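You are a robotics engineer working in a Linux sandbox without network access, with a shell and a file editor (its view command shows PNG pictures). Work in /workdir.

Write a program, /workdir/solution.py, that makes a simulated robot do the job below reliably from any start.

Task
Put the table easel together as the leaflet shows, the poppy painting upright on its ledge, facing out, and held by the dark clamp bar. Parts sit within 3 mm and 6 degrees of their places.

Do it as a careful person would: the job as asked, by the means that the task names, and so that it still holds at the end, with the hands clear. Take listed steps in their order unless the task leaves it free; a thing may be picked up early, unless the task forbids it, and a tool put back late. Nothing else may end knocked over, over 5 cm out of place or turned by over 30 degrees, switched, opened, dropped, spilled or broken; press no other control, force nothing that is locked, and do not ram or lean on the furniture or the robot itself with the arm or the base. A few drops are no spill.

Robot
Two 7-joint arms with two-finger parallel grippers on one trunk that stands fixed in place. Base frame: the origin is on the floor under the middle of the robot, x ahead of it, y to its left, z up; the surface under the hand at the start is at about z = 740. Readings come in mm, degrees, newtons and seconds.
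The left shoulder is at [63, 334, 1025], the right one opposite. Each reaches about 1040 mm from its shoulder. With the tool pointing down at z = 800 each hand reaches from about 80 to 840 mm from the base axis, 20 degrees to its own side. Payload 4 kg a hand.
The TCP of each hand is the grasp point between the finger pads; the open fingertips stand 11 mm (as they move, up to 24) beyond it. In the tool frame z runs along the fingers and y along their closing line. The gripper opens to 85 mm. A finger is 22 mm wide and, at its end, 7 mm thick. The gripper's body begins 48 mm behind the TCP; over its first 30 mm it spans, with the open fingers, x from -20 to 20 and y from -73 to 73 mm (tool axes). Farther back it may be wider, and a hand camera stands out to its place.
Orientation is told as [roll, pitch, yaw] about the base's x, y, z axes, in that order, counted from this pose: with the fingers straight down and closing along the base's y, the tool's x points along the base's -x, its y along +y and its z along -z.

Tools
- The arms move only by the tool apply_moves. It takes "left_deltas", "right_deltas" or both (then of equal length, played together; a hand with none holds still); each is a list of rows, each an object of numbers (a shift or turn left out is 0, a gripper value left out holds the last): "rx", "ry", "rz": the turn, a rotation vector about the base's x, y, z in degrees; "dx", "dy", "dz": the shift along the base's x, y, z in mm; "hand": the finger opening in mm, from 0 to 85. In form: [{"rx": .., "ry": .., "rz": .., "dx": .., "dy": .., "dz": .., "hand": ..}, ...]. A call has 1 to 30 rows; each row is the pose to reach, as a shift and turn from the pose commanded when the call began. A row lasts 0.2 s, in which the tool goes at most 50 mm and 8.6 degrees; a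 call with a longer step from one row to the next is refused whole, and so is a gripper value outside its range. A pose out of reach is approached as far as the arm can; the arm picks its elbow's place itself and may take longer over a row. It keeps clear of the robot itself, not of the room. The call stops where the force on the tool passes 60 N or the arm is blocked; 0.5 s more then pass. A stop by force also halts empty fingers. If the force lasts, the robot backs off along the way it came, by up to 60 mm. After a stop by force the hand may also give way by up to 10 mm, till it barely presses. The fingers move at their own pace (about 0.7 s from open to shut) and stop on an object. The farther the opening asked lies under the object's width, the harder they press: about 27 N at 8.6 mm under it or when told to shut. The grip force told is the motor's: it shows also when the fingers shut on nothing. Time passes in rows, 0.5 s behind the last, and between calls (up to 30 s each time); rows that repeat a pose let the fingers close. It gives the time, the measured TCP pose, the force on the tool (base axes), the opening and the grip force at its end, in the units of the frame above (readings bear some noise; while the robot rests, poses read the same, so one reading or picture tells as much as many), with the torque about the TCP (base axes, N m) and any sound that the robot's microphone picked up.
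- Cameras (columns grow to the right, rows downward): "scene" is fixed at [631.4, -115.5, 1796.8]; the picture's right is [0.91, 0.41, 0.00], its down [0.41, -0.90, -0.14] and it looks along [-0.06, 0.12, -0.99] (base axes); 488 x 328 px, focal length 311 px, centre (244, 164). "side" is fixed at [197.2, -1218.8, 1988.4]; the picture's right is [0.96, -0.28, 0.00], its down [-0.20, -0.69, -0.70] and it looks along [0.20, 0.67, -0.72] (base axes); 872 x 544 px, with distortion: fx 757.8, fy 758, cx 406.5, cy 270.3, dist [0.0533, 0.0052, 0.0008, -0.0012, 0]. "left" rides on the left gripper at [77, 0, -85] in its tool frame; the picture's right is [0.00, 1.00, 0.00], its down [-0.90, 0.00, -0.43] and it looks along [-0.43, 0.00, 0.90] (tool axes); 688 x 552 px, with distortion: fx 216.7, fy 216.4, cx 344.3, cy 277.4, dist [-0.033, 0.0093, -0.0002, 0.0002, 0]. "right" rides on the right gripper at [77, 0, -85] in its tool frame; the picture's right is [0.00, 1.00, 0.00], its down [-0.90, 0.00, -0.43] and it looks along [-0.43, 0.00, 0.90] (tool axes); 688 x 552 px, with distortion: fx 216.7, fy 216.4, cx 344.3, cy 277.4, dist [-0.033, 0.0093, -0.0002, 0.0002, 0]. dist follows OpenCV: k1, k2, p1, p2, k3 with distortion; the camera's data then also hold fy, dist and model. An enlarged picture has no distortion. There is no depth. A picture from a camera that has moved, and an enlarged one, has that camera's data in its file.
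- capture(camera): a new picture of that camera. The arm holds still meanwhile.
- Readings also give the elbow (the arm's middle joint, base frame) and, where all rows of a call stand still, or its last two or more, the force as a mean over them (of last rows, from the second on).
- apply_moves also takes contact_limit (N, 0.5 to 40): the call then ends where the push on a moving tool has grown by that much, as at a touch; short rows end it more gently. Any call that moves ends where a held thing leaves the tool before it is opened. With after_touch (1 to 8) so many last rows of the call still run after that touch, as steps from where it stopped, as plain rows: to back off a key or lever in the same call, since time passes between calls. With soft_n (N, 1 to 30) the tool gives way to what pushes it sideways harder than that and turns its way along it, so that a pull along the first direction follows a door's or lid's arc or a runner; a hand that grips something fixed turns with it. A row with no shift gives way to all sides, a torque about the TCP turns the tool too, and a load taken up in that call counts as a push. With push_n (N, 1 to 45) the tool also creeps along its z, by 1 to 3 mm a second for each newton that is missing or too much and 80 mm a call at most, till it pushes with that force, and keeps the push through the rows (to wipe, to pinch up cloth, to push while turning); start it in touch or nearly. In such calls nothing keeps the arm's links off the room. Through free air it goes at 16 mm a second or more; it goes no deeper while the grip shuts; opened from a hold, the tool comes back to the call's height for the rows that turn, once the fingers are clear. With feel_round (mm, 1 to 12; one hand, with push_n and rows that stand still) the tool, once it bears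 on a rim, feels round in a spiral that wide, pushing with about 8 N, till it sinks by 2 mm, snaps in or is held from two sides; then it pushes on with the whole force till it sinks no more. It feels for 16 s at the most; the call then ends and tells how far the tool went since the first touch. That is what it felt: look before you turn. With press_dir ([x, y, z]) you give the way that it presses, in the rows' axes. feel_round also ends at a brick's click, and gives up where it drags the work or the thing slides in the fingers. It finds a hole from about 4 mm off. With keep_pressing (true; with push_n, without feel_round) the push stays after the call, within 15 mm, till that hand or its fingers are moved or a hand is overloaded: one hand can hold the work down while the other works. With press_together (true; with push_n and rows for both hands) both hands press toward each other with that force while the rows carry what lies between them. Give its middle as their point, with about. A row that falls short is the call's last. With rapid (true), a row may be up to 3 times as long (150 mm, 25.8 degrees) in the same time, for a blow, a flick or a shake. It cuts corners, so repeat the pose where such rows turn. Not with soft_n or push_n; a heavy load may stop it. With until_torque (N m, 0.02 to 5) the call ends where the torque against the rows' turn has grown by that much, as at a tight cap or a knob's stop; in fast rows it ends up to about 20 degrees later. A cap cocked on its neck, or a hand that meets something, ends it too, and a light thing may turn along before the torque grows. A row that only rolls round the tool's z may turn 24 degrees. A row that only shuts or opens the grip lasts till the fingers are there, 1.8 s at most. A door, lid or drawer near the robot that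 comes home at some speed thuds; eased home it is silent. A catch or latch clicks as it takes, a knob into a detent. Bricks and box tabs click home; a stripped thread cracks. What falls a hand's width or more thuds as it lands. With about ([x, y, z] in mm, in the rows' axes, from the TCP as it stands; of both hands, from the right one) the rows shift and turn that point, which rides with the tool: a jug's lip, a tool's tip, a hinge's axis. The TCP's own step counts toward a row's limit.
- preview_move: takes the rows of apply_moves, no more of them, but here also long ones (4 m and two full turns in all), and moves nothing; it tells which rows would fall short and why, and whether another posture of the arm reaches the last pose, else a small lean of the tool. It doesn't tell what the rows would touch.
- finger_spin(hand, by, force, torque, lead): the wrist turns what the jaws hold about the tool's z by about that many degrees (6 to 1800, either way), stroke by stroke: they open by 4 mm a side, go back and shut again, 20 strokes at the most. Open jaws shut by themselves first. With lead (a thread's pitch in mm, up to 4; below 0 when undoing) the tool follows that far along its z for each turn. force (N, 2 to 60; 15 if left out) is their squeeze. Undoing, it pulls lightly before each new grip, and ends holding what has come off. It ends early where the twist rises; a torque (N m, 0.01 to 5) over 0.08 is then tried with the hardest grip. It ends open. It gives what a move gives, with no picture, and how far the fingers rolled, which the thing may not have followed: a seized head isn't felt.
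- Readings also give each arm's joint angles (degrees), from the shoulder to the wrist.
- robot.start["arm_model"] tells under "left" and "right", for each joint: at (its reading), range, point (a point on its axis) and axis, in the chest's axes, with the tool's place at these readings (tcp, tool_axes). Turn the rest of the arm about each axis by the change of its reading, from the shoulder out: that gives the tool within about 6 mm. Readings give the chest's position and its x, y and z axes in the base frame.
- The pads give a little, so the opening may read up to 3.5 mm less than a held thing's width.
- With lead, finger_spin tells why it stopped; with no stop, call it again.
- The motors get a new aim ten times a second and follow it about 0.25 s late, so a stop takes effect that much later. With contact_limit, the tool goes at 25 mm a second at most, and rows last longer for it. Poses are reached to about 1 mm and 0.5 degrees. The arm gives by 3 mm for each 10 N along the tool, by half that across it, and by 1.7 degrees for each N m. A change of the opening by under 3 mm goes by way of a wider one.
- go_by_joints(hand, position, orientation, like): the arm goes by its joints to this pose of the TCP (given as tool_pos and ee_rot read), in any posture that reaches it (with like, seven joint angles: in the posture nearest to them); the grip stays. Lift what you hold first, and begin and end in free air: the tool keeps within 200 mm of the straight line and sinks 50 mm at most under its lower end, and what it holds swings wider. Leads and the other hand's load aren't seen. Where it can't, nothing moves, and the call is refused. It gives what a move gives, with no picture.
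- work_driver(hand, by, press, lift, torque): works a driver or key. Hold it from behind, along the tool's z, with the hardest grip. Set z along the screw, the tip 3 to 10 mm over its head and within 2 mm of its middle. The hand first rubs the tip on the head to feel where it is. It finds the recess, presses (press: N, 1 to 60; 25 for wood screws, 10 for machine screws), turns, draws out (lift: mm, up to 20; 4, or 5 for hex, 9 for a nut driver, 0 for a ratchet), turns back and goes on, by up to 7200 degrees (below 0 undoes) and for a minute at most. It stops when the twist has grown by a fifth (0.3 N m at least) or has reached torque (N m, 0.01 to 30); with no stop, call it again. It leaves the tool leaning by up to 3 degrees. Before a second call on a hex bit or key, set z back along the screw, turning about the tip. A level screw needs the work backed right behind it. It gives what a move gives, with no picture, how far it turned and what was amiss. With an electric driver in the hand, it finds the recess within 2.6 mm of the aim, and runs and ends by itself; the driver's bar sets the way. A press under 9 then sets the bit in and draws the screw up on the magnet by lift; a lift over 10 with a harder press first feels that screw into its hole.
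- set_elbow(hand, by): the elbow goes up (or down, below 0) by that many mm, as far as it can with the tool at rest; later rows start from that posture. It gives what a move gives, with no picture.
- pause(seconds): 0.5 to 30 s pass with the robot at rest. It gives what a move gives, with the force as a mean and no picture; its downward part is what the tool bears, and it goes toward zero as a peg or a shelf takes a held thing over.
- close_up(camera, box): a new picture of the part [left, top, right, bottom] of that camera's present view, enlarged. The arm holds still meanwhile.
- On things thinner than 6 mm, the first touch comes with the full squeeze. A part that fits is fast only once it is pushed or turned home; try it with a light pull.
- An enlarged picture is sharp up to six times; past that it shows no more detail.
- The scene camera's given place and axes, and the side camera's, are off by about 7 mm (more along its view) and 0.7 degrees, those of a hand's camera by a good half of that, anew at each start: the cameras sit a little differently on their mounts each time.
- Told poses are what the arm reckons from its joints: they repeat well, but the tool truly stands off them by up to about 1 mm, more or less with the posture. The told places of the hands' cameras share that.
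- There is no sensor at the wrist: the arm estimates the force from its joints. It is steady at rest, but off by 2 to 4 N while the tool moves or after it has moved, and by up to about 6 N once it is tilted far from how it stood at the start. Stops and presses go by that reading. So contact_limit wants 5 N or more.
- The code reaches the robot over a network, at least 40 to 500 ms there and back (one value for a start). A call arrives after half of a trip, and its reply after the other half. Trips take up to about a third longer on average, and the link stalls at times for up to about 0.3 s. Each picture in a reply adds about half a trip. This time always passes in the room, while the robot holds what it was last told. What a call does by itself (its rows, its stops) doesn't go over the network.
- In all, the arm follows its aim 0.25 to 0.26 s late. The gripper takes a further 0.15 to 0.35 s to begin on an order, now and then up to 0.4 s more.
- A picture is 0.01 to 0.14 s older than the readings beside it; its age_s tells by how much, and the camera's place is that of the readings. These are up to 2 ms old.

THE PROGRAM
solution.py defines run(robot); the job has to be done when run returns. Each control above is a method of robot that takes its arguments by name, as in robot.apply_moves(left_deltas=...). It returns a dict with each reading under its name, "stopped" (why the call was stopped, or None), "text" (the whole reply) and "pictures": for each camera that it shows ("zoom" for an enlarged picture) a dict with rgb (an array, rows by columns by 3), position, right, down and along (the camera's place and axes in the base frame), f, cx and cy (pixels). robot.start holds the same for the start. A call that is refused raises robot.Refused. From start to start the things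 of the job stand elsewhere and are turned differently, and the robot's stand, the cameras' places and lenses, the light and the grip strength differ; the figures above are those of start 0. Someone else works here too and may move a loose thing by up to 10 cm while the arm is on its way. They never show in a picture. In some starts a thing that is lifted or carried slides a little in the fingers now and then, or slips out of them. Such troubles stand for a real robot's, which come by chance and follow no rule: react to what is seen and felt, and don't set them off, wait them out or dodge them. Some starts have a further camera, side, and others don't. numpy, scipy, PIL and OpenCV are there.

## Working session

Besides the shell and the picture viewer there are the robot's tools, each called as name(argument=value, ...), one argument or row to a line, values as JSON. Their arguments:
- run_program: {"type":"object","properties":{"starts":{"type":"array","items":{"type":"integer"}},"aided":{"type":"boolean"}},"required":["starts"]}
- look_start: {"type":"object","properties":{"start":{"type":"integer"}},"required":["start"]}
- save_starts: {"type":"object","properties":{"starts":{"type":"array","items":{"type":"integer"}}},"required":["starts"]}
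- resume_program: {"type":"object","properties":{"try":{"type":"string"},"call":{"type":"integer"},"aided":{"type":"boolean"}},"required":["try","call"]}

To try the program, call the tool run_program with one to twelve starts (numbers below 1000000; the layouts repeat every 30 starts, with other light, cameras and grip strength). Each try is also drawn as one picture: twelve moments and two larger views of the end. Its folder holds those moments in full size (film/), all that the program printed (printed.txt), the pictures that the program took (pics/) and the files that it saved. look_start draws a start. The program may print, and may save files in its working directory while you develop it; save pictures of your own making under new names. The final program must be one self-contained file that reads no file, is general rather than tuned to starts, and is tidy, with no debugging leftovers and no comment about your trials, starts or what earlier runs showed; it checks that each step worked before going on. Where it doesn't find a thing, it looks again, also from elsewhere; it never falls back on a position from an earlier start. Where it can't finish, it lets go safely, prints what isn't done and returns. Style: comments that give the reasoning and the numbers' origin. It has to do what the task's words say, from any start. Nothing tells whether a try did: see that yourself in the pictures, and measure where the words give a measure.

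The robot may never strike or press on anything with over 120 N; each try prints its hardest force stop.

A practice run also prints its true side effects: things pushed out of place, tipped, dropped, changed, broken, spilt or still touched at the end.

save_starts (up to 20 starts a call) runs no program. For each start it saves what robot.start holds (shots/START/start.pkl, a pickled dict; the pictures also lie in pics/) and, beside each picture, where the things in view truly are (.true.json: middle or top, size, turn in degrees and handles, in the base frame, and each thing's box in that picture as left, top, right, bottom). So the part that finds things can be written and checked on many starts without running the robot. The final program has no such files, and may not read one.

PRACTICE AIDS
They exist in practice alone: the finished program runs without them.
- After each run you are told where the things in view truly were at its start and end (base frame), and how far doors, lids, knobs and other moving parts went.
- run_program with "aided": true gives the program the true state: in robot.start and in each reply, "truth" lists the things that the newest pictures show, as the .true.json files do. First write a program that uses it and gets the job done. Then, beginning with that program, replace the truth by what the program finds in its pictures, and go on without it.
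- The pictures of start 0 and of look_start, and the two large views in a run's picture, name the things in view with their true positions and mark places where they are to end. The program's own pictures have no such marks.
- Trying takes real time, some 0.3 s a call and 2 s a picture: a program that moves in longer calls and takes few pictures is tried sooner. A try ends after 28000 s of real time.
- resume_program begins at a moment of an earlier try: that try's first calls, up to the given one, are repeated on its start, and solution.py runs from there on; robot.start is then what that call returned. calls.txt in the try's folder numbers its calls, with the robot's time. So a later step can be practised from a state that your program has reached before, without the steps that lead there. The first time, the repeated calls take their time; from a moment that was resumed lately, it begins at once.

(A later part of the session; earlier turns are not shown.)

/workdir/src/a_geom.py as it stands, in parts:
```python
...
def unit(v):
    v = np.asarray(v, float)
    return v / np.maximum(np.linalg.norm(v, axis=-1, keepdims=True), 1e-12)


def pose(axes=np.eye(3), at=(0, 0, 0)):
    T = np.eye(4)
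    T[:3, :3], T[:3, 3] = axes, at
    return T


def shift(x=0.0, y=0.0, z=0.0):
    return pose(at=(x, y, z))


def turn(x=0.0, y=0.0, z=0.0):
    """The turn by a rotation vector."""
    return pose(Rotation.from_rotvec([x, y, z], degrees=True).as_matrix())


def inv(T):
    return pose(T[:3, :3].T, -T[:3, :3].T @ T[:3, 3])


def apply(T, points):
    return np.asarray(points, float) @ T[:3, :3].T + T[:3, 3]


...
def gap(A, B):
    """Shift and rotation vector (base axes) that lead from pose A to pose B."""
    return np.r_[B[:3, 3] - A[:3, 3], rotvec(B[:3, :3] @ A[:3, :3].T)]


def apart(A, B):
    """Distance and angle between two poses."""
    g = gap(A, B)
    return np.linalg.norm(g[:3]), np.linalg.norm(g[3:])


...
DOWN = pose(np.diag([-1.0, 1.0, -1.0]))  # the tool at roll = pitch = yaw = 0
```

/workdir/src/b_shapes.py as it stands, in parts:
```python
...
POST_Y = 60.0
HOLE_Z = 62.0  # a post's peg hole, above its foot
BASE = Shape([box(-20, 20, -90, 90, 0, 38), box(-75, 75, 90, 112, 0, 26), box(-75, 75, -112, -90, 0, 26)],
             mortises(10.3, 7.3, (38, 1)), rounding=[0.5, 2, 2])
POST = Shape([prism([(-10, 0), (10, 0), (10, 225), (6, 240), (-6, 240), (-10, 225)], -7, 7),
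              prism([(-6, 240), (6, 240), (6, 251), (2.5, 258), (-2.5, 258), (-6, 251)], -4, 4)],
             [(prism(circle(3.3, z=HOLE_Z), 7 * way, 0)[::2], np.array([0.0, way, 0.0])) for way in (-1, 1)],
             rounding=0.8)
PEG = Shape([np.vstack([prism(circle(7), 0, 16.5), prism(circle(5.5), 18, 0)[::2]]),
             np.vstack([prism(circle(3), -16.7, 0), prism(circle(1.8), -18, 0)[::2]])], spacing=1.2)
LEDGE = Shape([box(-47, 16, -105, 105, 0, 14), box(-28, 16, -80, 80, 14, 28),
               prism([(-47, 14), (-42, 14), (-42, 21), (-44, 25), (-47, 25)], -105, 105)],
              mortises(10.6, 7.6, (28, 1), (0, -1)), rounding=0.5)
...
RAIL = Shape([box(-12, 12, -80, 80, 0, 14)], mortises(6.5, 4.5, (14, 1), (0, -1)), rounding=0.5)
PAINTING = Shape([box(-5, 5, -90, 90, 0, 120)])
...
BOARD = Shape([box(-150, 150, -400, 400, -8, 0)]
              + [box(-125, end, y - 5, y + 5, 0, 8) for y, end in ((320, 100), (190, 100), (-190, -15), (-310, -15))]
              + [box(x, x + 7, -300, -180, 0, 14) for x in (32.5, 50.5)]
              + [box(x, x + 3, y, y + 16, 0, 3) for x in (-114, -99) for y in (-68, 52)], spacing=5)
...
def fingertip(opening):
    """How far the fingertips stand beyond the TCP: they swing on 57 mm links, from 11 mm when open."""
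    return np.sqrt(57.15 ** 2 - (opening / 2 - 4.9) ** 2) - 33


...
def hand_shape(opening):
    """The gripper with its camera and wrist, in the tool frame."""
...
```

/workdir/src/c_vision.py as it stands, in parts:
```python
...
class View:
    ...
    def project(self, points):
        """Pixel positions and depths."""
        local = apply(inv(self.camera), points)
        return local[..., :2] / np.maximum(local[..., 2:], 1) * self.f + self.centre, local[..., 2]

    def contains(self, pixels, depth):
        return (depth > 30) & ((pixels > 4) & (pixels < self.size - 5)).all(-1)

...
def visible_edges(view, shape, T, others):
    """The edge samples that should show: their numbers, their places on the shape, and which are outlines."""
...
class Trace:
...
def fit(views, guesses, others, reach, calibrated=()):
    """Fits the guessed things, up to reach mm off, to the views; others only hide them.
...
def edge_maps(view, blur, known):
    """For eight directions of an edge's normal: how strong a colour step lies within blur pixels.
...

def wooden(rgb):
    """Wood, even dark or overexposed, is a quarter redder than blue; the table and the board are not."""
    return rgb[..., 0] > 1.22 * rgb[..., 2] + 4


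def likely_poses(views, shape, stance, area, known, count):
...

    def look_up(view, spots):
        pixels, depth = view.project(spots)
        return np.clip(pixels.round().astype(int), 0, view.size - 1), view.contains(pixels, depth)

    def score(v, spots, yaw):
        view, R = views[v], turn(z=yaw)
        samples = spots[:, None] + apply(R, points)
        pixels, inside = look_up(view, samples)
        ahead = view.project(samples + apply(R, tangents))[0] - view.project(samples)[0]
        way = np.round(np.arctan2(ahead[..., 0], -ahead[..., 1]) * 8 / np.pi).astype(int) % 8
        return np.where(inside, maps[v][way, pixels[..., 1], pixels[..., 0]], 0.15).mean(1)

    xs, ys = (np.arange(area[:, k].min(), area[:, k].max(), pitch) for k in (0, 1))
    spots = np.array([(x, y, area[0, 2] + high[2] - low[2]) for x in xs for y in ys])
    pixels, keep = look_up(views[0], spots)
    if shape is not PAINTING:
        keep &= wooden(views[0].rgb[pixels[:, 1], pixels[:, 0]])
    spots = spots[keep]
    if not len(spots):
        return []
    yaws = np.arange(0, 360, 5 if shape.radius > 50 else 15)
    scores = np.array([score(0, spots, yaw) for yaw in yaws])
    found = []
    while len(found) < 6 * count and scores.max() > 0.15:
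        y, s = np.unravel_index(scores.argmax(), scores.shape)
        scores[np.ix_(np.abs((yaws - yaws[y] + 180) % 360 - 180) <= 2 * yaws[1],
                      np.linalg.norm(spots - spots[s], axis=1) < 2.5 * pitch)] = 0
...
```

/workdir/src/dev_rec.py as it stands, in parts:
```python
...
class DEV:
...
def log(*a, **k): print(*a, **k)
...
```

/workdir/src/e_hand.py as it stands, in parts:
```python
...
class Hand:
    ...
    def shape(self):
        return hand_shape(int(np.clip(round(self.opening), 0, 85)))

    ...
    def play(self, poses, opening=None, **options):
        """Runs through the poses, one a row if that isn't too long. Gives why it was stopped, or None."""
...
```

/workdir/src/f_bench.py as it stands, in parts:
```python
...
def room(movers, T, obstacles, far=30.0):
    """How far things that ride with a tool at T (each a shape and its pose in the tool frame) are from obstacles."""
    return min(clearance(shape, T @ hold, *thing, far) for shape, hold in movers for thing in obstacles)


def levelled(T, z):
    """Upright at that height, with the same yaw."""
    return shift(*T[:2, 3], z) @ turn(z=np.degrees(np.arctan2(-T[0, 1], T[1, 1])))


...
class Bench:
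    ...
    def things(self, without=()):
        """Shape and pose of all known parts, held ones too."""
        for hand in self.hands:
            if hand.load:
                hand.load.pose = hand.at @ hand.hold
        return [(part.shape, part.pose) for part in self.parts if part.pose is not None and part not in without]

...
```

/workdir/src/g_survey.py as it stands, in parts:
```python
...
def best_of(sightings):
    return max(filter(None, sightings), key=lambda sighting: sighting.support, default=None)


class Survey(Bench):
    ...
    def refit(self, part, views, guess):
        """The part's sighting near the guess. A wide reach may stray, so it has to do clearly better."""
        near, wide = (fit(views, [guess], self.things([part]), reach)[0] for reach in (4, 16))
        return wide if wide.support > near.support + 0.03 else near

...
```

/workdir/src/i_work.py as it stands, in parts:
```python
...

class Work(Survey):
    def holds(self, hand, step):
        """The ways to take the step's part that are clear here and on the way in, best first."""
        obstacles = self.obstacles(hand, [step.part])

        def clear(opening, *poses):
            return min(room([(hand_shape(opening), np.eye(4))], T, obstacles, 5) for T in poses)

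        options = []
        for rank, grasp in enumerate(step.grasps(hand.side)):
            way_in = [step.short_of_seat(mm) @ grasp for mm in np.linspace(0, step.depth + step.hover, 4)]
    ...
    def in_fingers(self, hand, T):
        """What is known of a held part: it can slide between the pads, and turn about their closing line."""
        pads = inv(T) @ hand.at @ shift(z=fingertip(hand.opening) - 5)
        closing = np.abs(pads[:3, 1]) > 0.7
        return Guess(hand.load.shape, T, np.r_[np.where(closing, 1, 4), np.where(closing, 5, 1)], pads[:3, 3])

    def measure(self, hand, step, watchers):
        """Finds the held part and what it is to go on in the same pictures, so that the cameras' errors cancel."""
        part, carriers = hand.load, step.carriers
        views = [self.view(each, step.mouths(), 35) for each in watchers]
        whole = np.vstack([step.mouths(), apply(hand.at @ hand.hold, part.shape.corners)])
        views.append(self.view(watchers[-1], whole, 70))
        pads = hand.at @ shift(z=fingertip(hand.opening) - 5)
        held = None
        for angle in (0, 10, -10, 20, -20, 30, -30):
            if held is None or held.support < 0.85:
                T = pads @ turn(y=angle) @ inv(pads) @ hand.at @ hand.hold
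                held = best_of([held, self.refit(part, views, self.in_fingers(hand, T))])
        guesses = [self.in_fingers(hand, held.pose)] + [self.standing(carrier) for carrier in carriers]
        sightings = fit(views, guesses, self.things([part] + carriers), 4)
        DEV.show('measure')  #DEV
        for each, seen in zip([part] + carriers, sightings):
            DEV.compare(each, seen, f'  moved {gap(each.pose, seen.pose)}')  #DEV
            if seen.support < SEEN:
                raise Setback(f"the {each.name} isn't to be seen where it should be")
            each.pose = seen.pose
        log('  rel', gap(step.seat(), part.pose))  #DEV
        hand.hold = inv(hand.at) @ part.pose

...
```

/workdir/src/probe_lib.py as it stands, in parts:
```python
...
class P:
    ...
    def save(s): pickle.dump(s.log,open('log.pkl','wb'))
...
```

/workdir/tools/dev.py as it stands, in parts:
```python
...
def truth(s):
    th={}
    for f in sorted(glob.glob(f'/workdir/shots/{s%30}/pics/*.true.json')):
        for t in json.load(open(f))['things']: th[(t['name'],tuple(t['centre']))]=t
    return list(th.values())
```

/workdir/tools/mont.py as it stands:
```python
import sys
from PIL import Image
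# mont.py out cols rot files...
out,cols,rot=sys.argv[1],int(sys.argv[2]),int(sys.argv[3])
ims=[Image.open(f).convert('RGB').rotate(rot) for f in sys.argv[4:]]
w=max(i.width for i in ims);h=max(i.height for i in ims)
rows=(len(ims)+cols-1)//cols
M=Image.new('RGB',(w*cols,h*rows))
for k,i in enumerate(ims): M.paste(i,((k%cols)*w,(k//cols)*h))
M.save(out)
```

```bash
cd /workdir && grep -v '^   cand' runs/026_start1/dev.txt | cut -c1-200 | grep -E 'moved.*(post|peg|ledge)|peck|DONE|The |grasp|posture' | tail -62; grep -v '^   cand' runs/026_start1/dev.txt | cut -c1-200 | tail -16; cat > /tmp/t.py <<'E'
import pickle
L=pickle.load(open('/workdir/runs/026_start1/log.pkl','rb'))
n=0
for name,kw,r in L['calls'][-14:]:
    t=[x for x in (r.get('truth') or []) if 'ledge' in x['name']]
    print(name,t and (t[0]['centre'],t[0]['yaw'],t[0]['tilt']), r.get('left_wrist_torque'))
print(L['calls'][-6][2]['text'])
exec(open('/workdir/tools/dev.py').read())
print([[ (x['yaw'],x['tilt']) for x in truth(s) if 'painting' in x['name']] for s in range(30)])
E
python3 /tmp/t.py
```

```text
grasp left post 12 34 2.0483961757905025 5 0
  moved [ 0.92 -0.26  0.81  0.28 -0.29  0.94] post [525.21  74.26 946.2 ] [ 0.38 -0.35  0.81] (0.99, 125) err [0.21 0.26 1.2 ]
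  moved [-0.09  0.04 -0.08 -0.16  0.33  0.01] post [526.54  75.21 921.3 ] [-0.08  0.17  0.29] (1.0, 172) err [1.54 1.21 1.3 ]
  peck 0 [0. 0. 0.] [-0.12 -0.26 -4.76 -0.15  0.02  0.03]
  moved [ 0.02  0.28 -0.02  0.36 -0.22 -0.52] post [525.67  75.04 882.8 ] [ 0.18 -0.04 -0.22] (0.98, 167) err [0.67 0.04 1.8 ]
DONE left post 79 [ 0.16  0.32  0.99  0.22 -0.2   0.58]
grasp right post 12 34 2.936722525810943 5 1
  moved [-0.53 -5.82  0.55 -3.92 -0.01  1.06] post [525.06 -41.55 945.57] [-3.83  0.06  1.23] (0.99, 101) err [-0.94 -1.55  1.57]
  moved [-0.19  0.27 -0.14  0.06  0.28  0.01] post [525.1  -45.79 920.92] [ 0.13  0.3  -0.06] (0.96, 162) err [ 0.1  -1.79  0.92]
  peck 0 [0. 0. 0.] [-0.04  0.14 -4.26  0.14  0.2  -0.05]
  moved [-0.04 -0.08  0.37 -0.16 -0.16  0.33] post [524.52 -46.07 882.91] [0.07 0.02 0.32] (0.95, 121) err [-0.48 -1.07  1.91]
DONE right post 111 [-0.12 -0.52  0.95  0.09 -0.08  0.23]
grasp left peg 2 28 1.947892674015634 1.497793687012349 0
  moved [-0.24  0.08  0.05  0.57  0.51 -0.53] peg [524.17 113.74 814.34] [ 0.77  0.85 -0.43] (0.99, 156) err [-0.83 -0.26  1.34]
  moved [ 0.17 -0.64  0.33  0.18  0.03  2.06] post [524.7   73.74 882.15] [0.18 0.03 2.08] (1.0, 145) err [-0.3  -0.26  1.15]
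  moved [-0.15  0.33  0.21  0.04  0.42  0.71] peg [524.15 105.27 815.03] [0.46 0.82 2.79] (0.98, 151) err [-0.85  0.27  1.03]
  moved [ 0.28 -0.37  0.14 -0.3  -0.28  0.36] post [524.35  74.04 882.29] [-0.12 -0.24  2.44] (1.0, 140) err [-0.65  0.04  1.29]
  peck 0 [0. 0. 0.] [-0.32 -4.38  0.45 -0.   -0.07  0.  ]
  moved [ 0.04 -0.28 -0.33  0.72  0.13  0.16] peg [524.48  79.54 815.58] [ 0.6 -0.2  2.6] (1.0, 82) err [-0.52 -0.46  0.58]
  moved [-0.14 -1.1  -0.06  0.38  0.21  0.5 ] post [524.67  72.08 882.24] [ 0.26 -0.04  2.94] (0.99, 109) err [-1.33  0.08  1.24]
DONE left peg 148 [ 0.58  0.53 -0.36 -2.95  1.08 -2.22]
grasp right peg 2 28 1.9713387821771846 1.4977936870123383 1
posture change right (np.float64(0.2810991840768363), array([ -61.97,   37.32,  -93.46,   85.48, -142.55,  -95.69,   61.97]))
  moved [-0.68 -1.44  0.25  0.07  0.22 -0.06] peg [523.59 -86.67 815.5 ] [  0.44   0.16 179.98] (0.97, 99) err [-1.41 -0.67  1.5 ]
  moved [-0.7   0.43  0.24  0.02 -0.01 -2.21] post [523.56 -46.22 882.06] [ 0.02 -0.01 -2.01] (1.0, 119) err [-1.44 -0.22  1.06]
  moved [ 0.05  0.22  0.23  0.16  0.2  -0.83] peg [523.12 -76.88 814.75] [  0.77  -0.25 177.46] (0.99, 121) err [-0.88 -0.88  0.75]
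  moved [-0.16 -0.06  0.16 -0.26  0.08 -0.57] post [523.58 -45.71 882.23] [-0.24  0.06 -2.58] (1.0, 115) err [-1.42  0.29  1.23]
  peck 0 [0. 0. 0.] [-0.26  4.66 -0.37 -0.27  0.18 -0.01]
  moved [-0.16 -0.1   0.17 -0.34  0.09  0.15] peg [522.76 -52.56 815.25] [  0.48   1.49 177.56] (1.0, 63) err [-1.24 -0.56  1.25]
  moved [-0.98  0.24 -0.01 -0.07  0.34  0.26] post [523.36 -45.31 882.21] [-0.32  0.4  -2.32] (0.99, 80) err [-1.64 -1.31  1.21]
DONE right peg 189 [ 0.44 -0.42 -0.64  3.61  0.87  0.89]
grasp ledge 1 77 5 5 0
  moved [ 1.65  3.15 -0.17 -2.33 -1.29  1.26] ledge [ 508.29   18.07 1054.18] [-2.23 -1.11  0.89] (0.51, 664) err [1.29 4.07 5.18]
The ledge: the ledge isn't to be seen where it should be.
   #191 t=338.0 r apply [440.4, -405.2, 1088.8] [0.0, 0.1, 89.8] F [1.5, -0.5, 0.1] o 23.9 0.1 J [-62, 34, -90, 85, -145, -93, 64] 
   #192 t=339.8 r apply [440.4, -405.2, 1088.8] [0.0, 0.2, 89.8] F [1.4, -0.4, -0.1] o 85.1 0.0 J [-62, 34, -90, 85, -145, -93, 64] 
grasp ledge 1 77 5 5 0
   carries 2
   #194 t=344.5 l apply [492.0, 386.3, 833.9] [-0.1, -19.9, -90.2] F [0.2, -1.5, 0.9] o 77.1 0.1 J [0, 39, 31, 102, -43, 61, -35] 
pick ledge [492.19 269.65 771.38] [ 0.22  0.28 -0.03] (1.0, 400) err [ 0.19 -0.35  1.38]
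   #196 t=346.2 l apply [492.5, 381.0, 818.9] [-0.5, -19.6, -90.0] F [-0.7, -2.0, 0.7] o 77.1 0.1 J [0, 41, 30, 102, -44, 59, -34] 
   #197 t=349.0 l apply [492.1, 365.9, 776.9] [-0.5, -19.6, -90.0] F [0.1, -1.8, 1.5] o 77.1 0.1 J [0, 45, 28, 105, -49, 54, -31] {'contact_limit': 10}
   #198 t=350.6 l apply [492.1, 366.0, 777.0] [-0.6, -19.6, -90.0] F [-0.2, -2.3, 2.4] o 63.3 29.4 J [0, 45, 28, 105, -49, 54, -31] 
   #199 t=352.8 l apply [492.5, 365.8, 821.7] [-0.5, -19.3, -90.0] F [0.6, -1.3, -1.4] o 63.3 28.7 J [2, 40, 30, 103, -44, 58, -36] 
   #201 t=358.4 l apply [507.6, 110.6, 1060.2] [-0.2, -19.9, -90.3] F [-0.4, -1.9, 0.6] o 63.3 28.7 J [35, 23, 32, 81, -32, 79, -88] 
   #203 t=362.9 r apply [344.4, 16.6, 1048.1] [-26.8, -0.1, 114.7] F [0.1, -0.5, 0.3] o 85.1 0.0 J [1, 17, -74, 105, -135, -58, 21] 
  moved [ 1.65  3.15 -0.17 -2.33 -1.29  1.26] ledge [ 508.29   18.07 1054.18] [-2.23 -1.11  0.89] (0.51, 664) err [1.29 4.07 5.18]
The ledge: the ledge isn't to be seen where it should be.
setback with load
cpu 89 real 531
preview_move ([492.0, 270.0, 770.0], -90.0, 0) None
apply_moves ([492.0, 270.0, 770.0], -90.0, 0) [0.34, -0.05, -0.05]
close_up ([492.0, 270.0, 770.0], -90.0, 0) None
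apply_moves ([492.0, 270.0, 770.0], -90.0, 0) [0.51, -0.08, 0.05]
apply_moves ([492.0, 270.0, 770.0], -90.0, 0) [0.48, 0.04, -0.14]
apply_moves ([492.0, 270.0, 770.0], -90.0, 0) [0.53, 0.07, -0.11]
apply_moves ([492.0, 270.0, 814.0], -90.0, 0) [0.4, 0.03, -0.16]
preview_move ([492.0, 270.0, 815.0], -90.0, 0) None
apply_moves ([507.0, 14.0, 1049.0], -90.0, 3) [0.64, -0.12, 0.04]
preview_move ([507.0, 14.0, 1049.0], -90.0, 3) None
apply_moves ([507.0, 14.0, 1049.0], -90.0, 3) [0.71, -0.21, 0.1]
close_up ([507.0, 14.0, 1049.0], -90.0, 3) None
close_up ([507.0, 14.0, 1049.0], -90.0, 3) None
close_up ([507.0, 14.0, 1049.0], -90.0, 3) None
clock: 358.4
left_tool_pos: [507.6, 110.6, 1060.2]
left_ee_rot: [-0.2, -19.9, -90.3]
left_contact_force: [-0.4, -1.9, 0.6]
left_wrist_torque: [0.64, -0.12, 0.04]
left_opening: 63.3
left_gripper_force: 28.7
left_joint angles: [35.5, 23.2, 32.7, 81.0, -32.8, 79.5, -88.6]
left_elbow: [200.9, 237.0, 1410.1]
right_tool_pos: [440.4, -405.2, 1088.8]
right_ee_rot: [0.0, 0.2, 89.8]
right_contact_force: [0.8, -0.9, 0.4]
right_wrist_torque: [-0.01, 0.17, -0.14]
right_opening: 85.1
right_gripper_force: 0.0
right_joint angles: [-62.2, 34.7, -90.0, 85.5, -145.1, -93.7, 64.6]
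right_elbow: [159.1, -541.8, 1375.2]
left joints allow a turn about the tool's z of: [340.0, -100.0]
chest position: [0.1, 0.2, 1024.8]
chest axes: [[1.0, 0.0, 0.0], [0.0, 1.0, 0.0], [0.0, 0.0, 1.0]]
[[(-90.0, 0)], [(-90.0, 0)], [(-90.0, 0)], [(-90.0, 0)], [(-90.0, 0)], [(-90.0, 0)], [(-90.0, 0)], [(-90.0, 0)], [(-90.0, 0)], [(-90.0, 0)], [(-90.0, 0)], [(-90.0, 0)], [(-90.0, 0)], [(-90.0, 0)], [(-90.0, 0)], [(-90.0, 0)], [(-90.0, 0)], [(-90.0, 0)], [(-90.0, 0)], [(-90.0, 0)], [(-90.0, 0)], [(-90.0, 0)], [(-90.0, 0)], [(-90.0, 0)], [(-90.0, 0)], [(-90.0, 0)], [(-90.0, 0)], [(-90.0, 0)], [(-90.0, 0)], [(-90.0, 0)]]
```

```bash
cd /workdir && cp -r src src_bak026 && python3 - <<'E'
import re
p='src/c_vision.py'; s=open(p).read()
s=s.replace('''def wooden(rgb):''','''def edge_score(view, maps, points, tangents):
    """How well rows of edge samples fall on the maps' steps; out of view they count as chance would."""
    pixels, depth = view.project(points)
    ahead = view.project(points + tangents)[0] - pixels
    way = np.round(np.arctan2(ahead[..., 0], -ahead[..., 1]) * 8 / np.pi).astype(int) % 8
    cell = np.clip(pixels.round().astype(int), 0, view.size - 1)
    return np.where(view.contains(pixels, depth), maps[way, cell[..., 1], cell[..., 0]], 0.15).mean(-1)


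def likeliest(views, shape, expected, candidates, known, count=3):
    """Coarse search among poses in which a shape shows much the same edges as in the expected one."""
    candidates, scores = np.array(candidates), np.zeros(len(candidates))
    axes, places = candidates[:, :3, :3].transpose(0, 2, 1), candidates[:, None, :3, 3]
    for view in views:
        which, _, outline = visible_edges(view, shape, expected, known)
        which = which[outline][::max(1, outline.sum() // 80)]
        if len(which) > 10:
            depth = np.median(view.project(apply(expected, shape.points[which]))[1])
            maps = edge_maps(view, max(1.5, 1.5 * view.f / depth), known)
            scores += edge_score(view, maps, shape.points[which] @ axes + places, shape.tangents[which] @ axes)
    corners, found = shape.corners @ axes + places, []
    for _ in range(count):
        best = scores.argmax()
        found.append(candidates[best])
        scores[np.linalg.norm(corners - corners[best], axis=2).max(1) < 4] = -1
    return found


def wooden(rgb):''')
old=s[s.index("    def look_up(view, spots):"):s.index("    xs, ys = (np.arange(area")]
s=s.replace(old,'''    def score(v, spots, yaw):
        return edge_score(views[v], maps[v], spots[:, None] + apply(turn(z=yaw), points), apply(turn(z=yaw), tangents))

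''')
s=s.replace('''    pixels, keep = look_up(views[0], spots)
    if shape is not PAINTING:
        keep &= wooden(views[0].rgb[pixels[:, 1], pixels[:, 0]])
    spots = spots[keep]
''','''    spots = spots[views[0].contains(*views[0].project(spots))]
    if shape is not PAINTING:
        columns, rows = views[0].project(spots)[0].round().astype(int).T
        spots = spots[wooden(views[0].rgb[rows, columns])]
''')
open(p,'w').write(s)
p='src/i_work.py'; s=open(p).read()
old=s[s.index("        pads = hand.at @ shift(z=fingertip(hand.opening) - 5)\n        held = None"):s.index("        guesses = [self.in_fingers(hand, held.pose)]")]
s=s.replace(old,'''        expected = hand.at @ hand.hold
        held = self.refit(part, views, self.in_fingers(hand, expected))
        if held.support < 0.92:
            pads = hand.at @ shift(z=fingertip(hand.opening) - 5)
            for T in likeliest(views, part.shape, expected, pads @ SLIDES @ inv(pads) @ expected, self.things([part])):
                new = fit(views, [self.in_fingers(hand, T)], self.things([part]), 2)[0]
                log('   slide', gap(pads, T @ inv(expected) @ pads), held.support, new.support, gap(pads, new.pose @ inv(expected) @ pads))  #DEV
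                held = best_of([held, new])
''')
s=s.replace('''

class Work(''','''# How a part may have slid between the pads (tool axes): turned about their closing line, and shifted.
SLIDES = np.array([shift(x, 0, z) @ turned for turned in (turn(y=angle) for angle in range(-30, 31))
                   for x in range(-8, 9, 2) for z in range(-6, 15, 2)])


class Work(''',1)
open(p,'w').write(s)
E
time python3 tools/replay.py 026_start1 from=189 measure | tail -12 | cut -c1-220
```

```text
   #199 t=352.8 l apply [492.5, 365.8, 821.7] [-0.5, -19.3, -90.0] F [0.6, -1.3, -1.4] o 63.3 28.7 J [2, 40, 30, 103, -44, 58, -36] 
   #201 t=358.4 l apply [507.6, 110.6, 1060.2] [-0.2, -19.9, -90.3] F [-0.4, -1.9, 0.6] o 63.3 28.7 J [35, 23, 32, 81, -32, 79, -88] 
   #203 t=362.9 r apply [344.4, 16.6, 1048.1] [-26.8, -0.1, 114.7] F [0.1, -0.5, 0.3] o 85.1 0.0 J [1, 17, -74, 105, -135, -58, 21] 
   slide [ 0.    0.    0.    3.   -0.02 -0.01] 0.4869627858542736 0.9688697834692257 [-0.42 -0.88 -0.68  2.57 -0.78  0.17]
   slide [-0.04 -5.12 -2.4   2.   -0.01 -0.01] 0.9688697834692257 0.870822949775049 [-0.67 -1.47 -0.56  2.63 -0.76  0.24]
   slide [ 0.03  5.64 -2.04  2.   -0.01 -0.01] 0.9688697834692257 0.7472749738461938 [ 1.65  3.28 -2.57  2.04 -0.99 -0.72]
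  moved [-0.04 -0.28 -4.36  2.6  -0.8   0.17] ledge [ 506.73   13.74 1050.12] [ 2.71 -0.6  -0.19] (0.97, 760) err [-0.27 -0.26  1.12]
  moved [ 0.28 -0.2  -0.04 -0.02 -0.05  0.43] post [523.29  74.28 881.78] [-0.02 -0.05  0.38] (0.92, 399) err [-0.71  0.28  0.78]
  moved [ 0.26 -0.85 -0.   -0.05  0.05  0.88] post [523.41 -46.31 881.82] [-0.05  0.05  0.83] (0.98, 344) err [-0.59 -0.31  0.82]
  rel [ -0.98   0.4  214.5    2.71  -0.6   -0.19]
log ends
cpu 4 real 4
real	0m4.448s
user	0m4.036s
sys	0m0.423s
```

```bash
cd /workdir && ls runs/026_start2/pics | grep png | tail -42 | tr '\n' ' '; python3 tools/replay.py 026_start2 from=224 measure verify pick | tail -3; ls v
```

```text
242_zoom.png 250_zoom.png 251_zoom.png 252_zoom.png 255_zoom.png 256_zoom.png 263_zoom.png 273_zoom.png 274_zoom.png 275_zoom.png 277_zoom.png 278_zoom.png 279_zoom.png 284_zoom.png 285_zoom.png 286_zoom.png 289_zoom.png 290_zoom.png 300_zoom.png 311_zoom.png 312_zoom.png 313_zoom.png 315_zoom.png 316_zoom.png 317_zoom.png 324_zoom.png 325_zoom.png 326_zoom.png 329_zoom.png 330_zoom.png 336_zoom.png 346_zoom.png 347_zoom.png 348_zoom.png 350_zoom.png 351_zoom.png 352_zoom.png 356_zoom.png 357_zoom.png 358_zoom.png 362_zoom.png 363_zoom.png DONE top rail 324 [-0.05  0.2   0.51  0.07 -0.95 -0.11]
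CHECKPOINT 324 cpu 10
cpu 10 real 9
a.png
b.png
c.png
r_230_pick.png
r_241_measure.png
r_245_measure.png
r_252_measure.png
r_256_verify.png
r_265_pick.png
r_277_measure.png
r_281_measure.png
r_289_measure.png
r_293_verify.png
r_299_pick.png
r_310_measure.png
r_314_measure.png
r_320_measure.png
r_324_verify.png
```

```bash
cd /workdir && python3 tools/mont.py v/a.png 1 0 v/r_245_measure.png v/r_281_measure.png && python3 -c "
from PIL import Image
i=Image.open('v/a.png'); i.resize((i.width*3//4,i.height*3//4)).save('v/a.png')"
```

```text
(no output)
```

View /workdir/v/a.png

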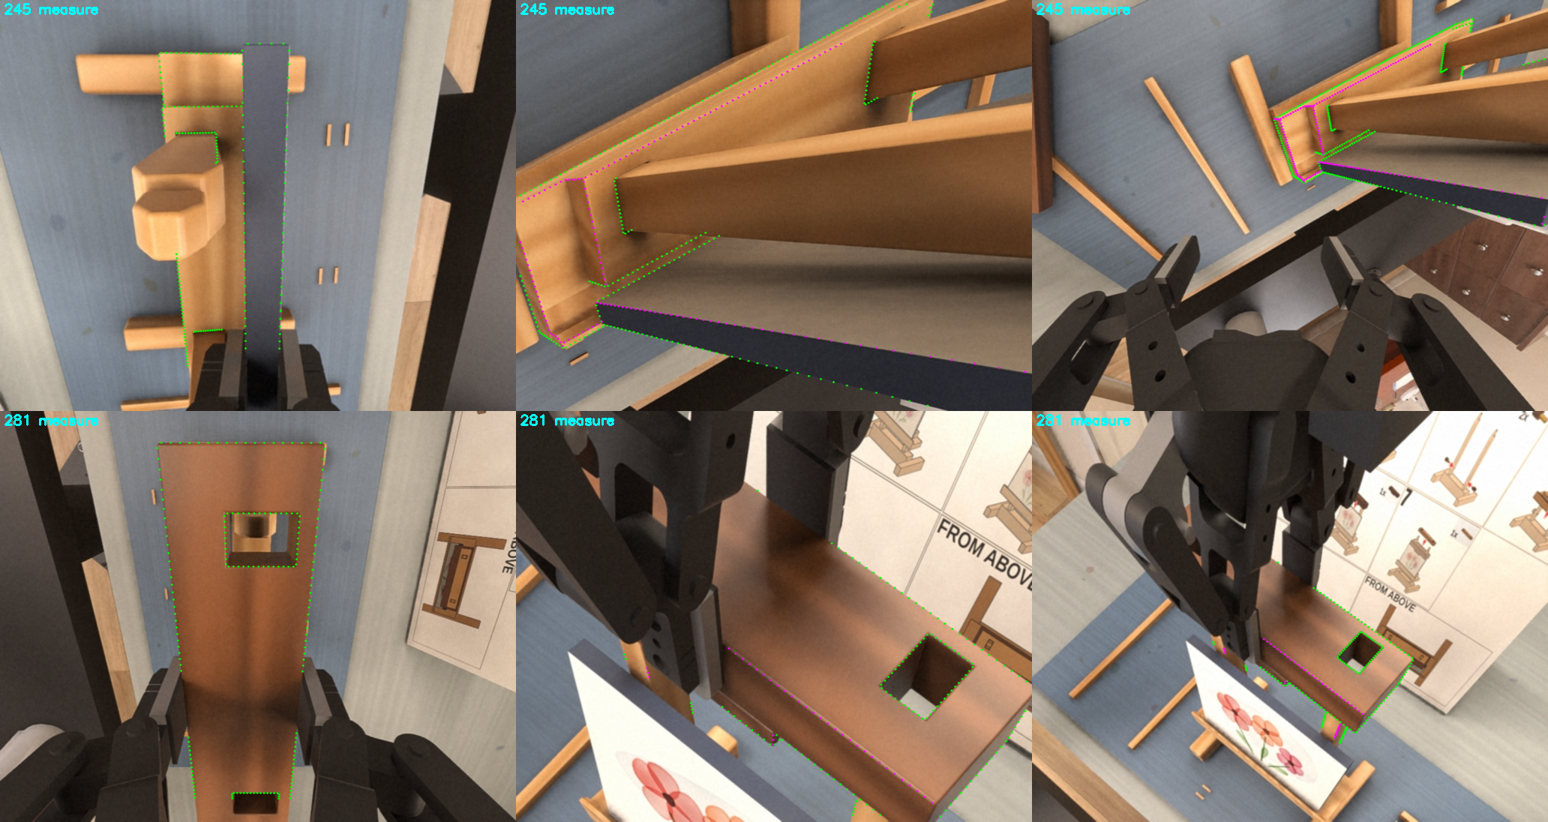

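```bash
cd /workdir && cat > src/h_steps.py <<'E'
# ---------------------------------------------------------------------------
# The leaflet's steps: where each part belongs, and how it may be held on the way there
# ---------------------------------------------------------------------------

SOCKET_Z, FOOT_Z = 38.0, 4.0  # the mouth and the floor of the base's sockets
TIP_Z, SHOULDER_Z = 258.0, 240.0  # on a post
HALF_TURNS = [np.eye(4), turn(z=180), turn(x=180), turn(y=180)]


def pinch(x, y, z, side, tilt, width):
    """A grasp: the tool closing along a part's x, with the middle of its fingertips' end at x, y, z.

    It leans out to one side by tilt, with the camera on that side.
    """
    return shift(x, y, z) @ turn(x=-side * tilt) @ turn(z=-90 * side) @ DOWN @ shift(z=-fingertip(width))


def width_in(shape, grasp):
    return round(np.ptp(shape.corners @ grasp[:3, 1]))


def plain_grasps(part):
    """Straight down on a lying part, from its middle outward: good enough to shift it."""
    order = np.argsort(np.abs(part.pose[2, :3]))
    first, second, up = np.eye(3)[order] * np.sign(part.pose[2, order[2]])
    for out, along in itertools.product(range(0, 105, 7), (first, -first, second, -second)):
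        grasp = pose(np.c_[along, np.cross(along, up), -up], part.shape.middle + out * along - 3 * up)
        width = width_in(part.shape, grasp)
        if width < 70 and out <= max(7, np.ptp(part.shape.corners @ along) / 2 - 25):
            yield grasp @ shift(z=-fingertip(width))


class Step:
    way = np.array([0.0, 0.0, -1.0])  # in which the part goes in, in the easel's axes
    side = None  # of the hand that has to do it, if only one can
    push = 8.0  # N, to bring it home
    hover = 30.0  # mm before its mouth, where it is first looked at
    # Where to try if it catches (mm, across its way): steps of a little less than the tightest joint's play.
    asides = 0.45 * np.array([(0, 0), (0, 0), (0, 0), (0, 1), (0, -1), (1, 0), (-1, 0),
                              (1, 1), (-1, -1), (1, -1), (-1, 1)])
    # Each kind of step also tells its depth (mm from the mouth to the seat), its marks (points of the part
    # by which its place is judged) and its sights (from where the other hand watches, best first: so far
    # round to its own side, and so high, in degrees).

    def __init__(self, bench, part, carriers):
        self.bench, self.part, self.carriers = bench, part, carriers
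        self.title = part.name

    @property
    def rims(self):
        """How far short of its seat the part meets edges on which it may catch."""
        return [self.depth]

    def alike(self):
        """The poses that the part can't be told from."""
        return [self.part.pose]

    def direction(self):
        return self.bench.base.pose[:3, :3] @ self.way

    def short_of_seat(self, mm):
        return shift(*(-mm * self.direction())) @ self.seat()

    def to_go(self):
        return gap(self.part.pose, self.seat())[:3] @ self.direction()

    def off(self, mm):
        """Distance and angle of the part from the pose so far short of its seat."""
        T = self.short_of_seat(mm)
        misses = apply(self.part.pose, self.marks) - apply(T, self.marks)
        return np.linalg.norm(misses, axis=1).max(), apart(T, self.part.pose)[1]

    def engaged(self):
        """Whether the part is so far in that it stays there by itself."""
        dist, angle = self.off(self.to_go())
        return self.to_go() < self.rims[0] - 4 and dist < 10 and angle < 15

    def seated(self):
        dist, angle = self.off(0)
        return dist < 2.5 and angle < 5  # a little less than the task allows


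class PostStep(Step):
    depth, push = SOCKET_Z - FOOT_Z, 6.0
    marks = [(0, 0, 0), (0, 0, HOLE_Z)]
    sights = [(20, 30), (40, 40), (40, 55)]

    def __init__(self, bench, part, side):
        super().__init__(bench, part, [bench.base])
        self.side, self.title = side, ("right post", "left post")[side > 0]

    def seat(self):
        return self.bench.base.pose @ shift(0, self.side * POST_Y, FOOT_Z)

    def mouths(self):
        return apply(self.seat(), [(0, 0, self.depth)])

    def alike(self):
        return [self.part.pose @ S for S in HALF_TURNS[:2]]

    def grasps(self, side):
        """Lists of grasps; a later list is for when no grasp of an earlier one will do."""
        # Held at a slant, a lying post comes upright by half a turn of the wrist. The fingertips reach far
        # beyond its middle where battens lift it. Lying on a narrow side, it is taken the other way across.
        for yaw, width, beyond in ((90 - 90 * side, 20, 12), (90 - 90 * side, 20, 5), (-90, 14, 15), (-90, 14, 8)):
            yield [turn(z=yaw) @ pinch(0, 11 * np.cos(np.radians(tilt)) - beyond, z, 1, tilt, width)
                   for z in (82, 100, 120) for tilt in (50, 45, 55, 40, 60)]


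class PegStep(Step):
    depth, push, hover = 18.0, 4.0, 14.0
    marks = [(0, 0, 0)]
    sights = [(10, 25), (25, 30), (40, 45)]
    asides = 2.5 * Step.asides  # its round tip finds the hole from 1.5 mm off
    leans = (-25, 25)  # the peg is round: turned about its axis, the hand leans past the post

    def __init__(self, bench, part, post, side):
        super().__init__(bench, part, [post, bench.base])
        self.side, self.title = side, ("right peg", "left peg")[side > 0]
        self.way = np.array([0.0, -side, 0.0])

    @property
    def rims(self):
        return [self.depth - 5]  # a tip that catches is 2 mm in, and the post gives by 3 mm

    def seat(self):
        return self.carriers[0].pose @ shift(0, 7 * self.side, HOLE_Z) @ turn(z=90 - 90 * self.side)

    def seated(self):
        return self.off(0)[0] < 2  # so far in, the hole holds it straighter than a picture can tell

    def mouths(self):
        return apply(self.seat(), [(0, 0, 0)])

    def alike(self):
        # Any side of it may be up. The highlight on its brass pin blurs its tilt and height: it lies level.
        at, along = self.part.pose[:3, 3].copy(), self.part.pose[:3, 1]
        on_board = self.bench.board.pose[2, 3] + 7
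        if abs(at[2] - on_board) < 4:
            at[2] = on_board
        level = shift(*at) @ turn(z=np.degrees(np.arctan2(-along[0], along[1])))
        return [level @ turn(y=-lean) for lean in self.leans]

    def grasps(self, side):
        yield [turn(y=lean) @ pinch(0, 12.3, -1.0, 1, 13, 14) for lean in self.leans]


class BarStep(Step):
    """A bar that goes over both posts, down to a height above their feet."""

    marks = [(0, -POST_Y, 0), (0, POST_Y, 0)]
    sights = [(10, 20), (25, 20), (45, 20), (65, 15), (80, 20), (40, 40)]

    def __init__(self, bench, part, height):
        super().__init__(bench, part, bench.posts)
        self.height, self.depth = height, TIP_Z - height

    @property
    def rims(self):
        return [height - self.height for height in (TIP_Z, SHOULDER_Z) if height > self.height]

    def short_of_seat(self, mm):
        left, right = (post.pose @ shift(z=self.height + mm) for post in self.carriers)
        up = self.bench.base.pose[:3, 2]
        back = unit(np.cross(left[:3, 3] - right[:3, 3], up))
        return pose(np.c_[back, np.cross(up, back), up], (left + right)[:3, 3] / 2)

    def seat(self):
        return self.short_of_seat(0)

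    def mouths(self):
        return np.array([apply(post.pose, (0, 0, TIP_Z)) for post in self.carriers])

    def alike(self):
        return [self.part.pose @ S for S in HALF_TURNS[:4 if self.part.shape is RAIL else 1]]

    def grasps(self, side):
        x, width = self.part.shape.middle[0], np.ptp(self.part.shape.corners[:, 0])
        if self.part.shape is LEDGE:
            # Low between the posts there is no room for the camera: the hand leans in from outside.
            for way, z in itertools.product((side, -side), (4, 8)):
                yield [pinch(x, way * y, z, way, tilt, width) for y, tilt in ((72, 30), (82, 25), (92, 20), (48, 45))]
        else:
            yield [pinch(x, way * y, z, way, 0, width) for y in (0, 20, -20) for z in (2.5, 6) for way in (side, -side)]


class PaintingStep(Step):
    depth, push = 10.0, 4.0  # from the top of the ledge's lip
    marks = [(0, 0, 0), (0, 0, 120)]
    sights = [(65, 35), (45, 45), (80, 45)]

    def __init__(self, bench, part):
        super().__init__(bench, part, [bench.ledge, *bench.posts])

    def seat(self):
        # Its foot just behind the lip and its top just before the posts: only so can the clamp's tab pass it.
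        foot = apply(self.bench.ledge.pose, (-36.5, 0, 15))
        top = np.mean([apply(post.pose, (-15.7, 0, 201)) for post in self.bench.posts], 0)
        upright = levelled(shift(*foot) @ pose(self.bench.ledge.pose[:3, :3]), foot[2])
        back, _, up = apply(inv(upright), top)
        return upright @ turn(y=np.degrees(np.arctan2(back, up)))

    def mouths(self):
        return apply(self.seat(), [(0, -90, 10), (0, 90, 10)])

    def grasps(self, side):
        yield [pinch(0, way * y, 98, way, 0, 10) for y in (0, 15) for way in (side, -side)]


def leaflet_steps(bench):
    sides = (1, -1)
    on_pegs = HOLE_Z + 7  # the pegs' heads are 14 mm thick
    on_painting = on_pegs + 14 + 118  # the groove's floor, and the leaning painting
    return ([PostStep(bench, post, side) for post, side in zip(bench.posts, sides)]
            + [PegStep(bench, peg, post, side) for peg, post, side in zip(bench.pegs, bench.posts, sides)]
            + [BarStep(bench, bench.ledge, on_pegs), PaintingStep(bench, bench.painting),
               BarStep(bench, bench.clamp, on_painting), BarStep(bench, bench.rail, SHOULDER_Z)])


E
cat > /tmp/t.py <<'E'
exec(open('/workdir/tools/dev.py').read())
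posts=[(POST,shift(0,y,4)) for y in (60,-60)]+[(BASE,np.eye(4))]+[(PEG,shift(0,67,66))]
for y,tilt in ((72,30),(82,25),(92,20),(48,45),(64,35),(56,40),(68,35)):
  for z in (4,8):
    g=pinch(LEDGE.middle[0],y,z,1,tilt,63)
    print(y,tilt,z,[round(room([(hand_shape(o),np.eye(4))],shift(z=73+mm)@g,posts),1) for o in (63,73) for mm in (0,50,120)],
      'battens',round(room([(hand_shape(63),np.eye(4))],shift(-12,255,8)@g,[(BOARD,np.eye(4))]),1),'flat',round(room([(hand_shape(63),np.eye(4))],shift(110,0,0)@g,[(BOARD,np.eye(4))]),1))
E
python3 /tmp/t.py
```

```text
72 30 4 [np.float64(6.0), np.float64(6.0), np.float64(6.0), np.float64(6.0), np.float64(6.0), np.float64(11.0)] battens 4.4 flat -1.5
72 30 8 [np.float64(5.5), np.float64(6.0), np.float64(6.0), np.float64(5.5), np.float64(6.2), np.float64(11.0)] battens 6.6 flat 2.5
82 25 4 [np.float64(5.5), np.float64(5.5), np.float64(6.0), np.float64(5.5), np.float64(5.5), np.float64(11.0)] battens 7.4 flat -0.6
82 25 8 [np.float64(5.9), np.float64(5.5), np.float64(6.0), np.float64(5.9), np.float64(5.5), np.float64(11.0)] battens 9.5 flat 3.4
92 20 4 [np.float64(6.1), np.float64(6.1), np.float64(11.9), np.float64(6.1), np.float64(6.1), np.float64(12.7)] battens 8.2 flat 0.2
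92 20 8 [np.float64(5.7), np.float64(5.7), np.float64(11.6), np.float64(5.7), np.float64(5.7), np.float64(12.2)] battens 11.8 flat 4.2
48 45 4 [np.float64(6.0), np.float64(6.0), np.float64(6.0), np.float64(9.8), np.float64(9.8), np.float64(11.0)] battens 0.3 flat -3.8
48 45 8 [np.float64(6.0), np.float64(6.0), np.float64(6.0), np.float64(9.6), np.float64(9.6), np.float64(11.0)] battens 2.5 flat 0.2
64 35 4 [np.float64(6.0), np.float64(6.0), np.float64(6.0), np.float64(7.1), np.float64(7.1), np.float64(11.0)] battens -0.2 flat -2.3
64 35 8 [np.float64(6.0), np.float64(6.0), np.float64(6.0), np.float64(7.1), np.float64(7.3), np.float64(11.0)] battens 3.0 flat 1.7
56 40 4 [np.float64(6.0), np.float64(6.0), np.float64(6.0), np.float64(8.4), np.float64(8.4), np.float64(11.0)] battens -3.1 flat -3.1
56 40 8 [np.float64(6.0), np.float64(6.0), np.float64(6.0), np.float64(8.9), np.float64(8.2), np.float64(11.0)] battens 0.9 flat 0.9
68 35 4 [np.float64(6.0), np.float64(6.0), np.float64(6.0), np.float64(9.8), np.float64(9.8), np.float64(11.0)] battens 2.1 flat -2.3
68 35 8 [np.float64(6.0), np.float64(6.0), np.float64(6.0), np.float64(10.4), np.float64(9.6), np.float64(11.0)] battens 4.8 flat 1.7
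```

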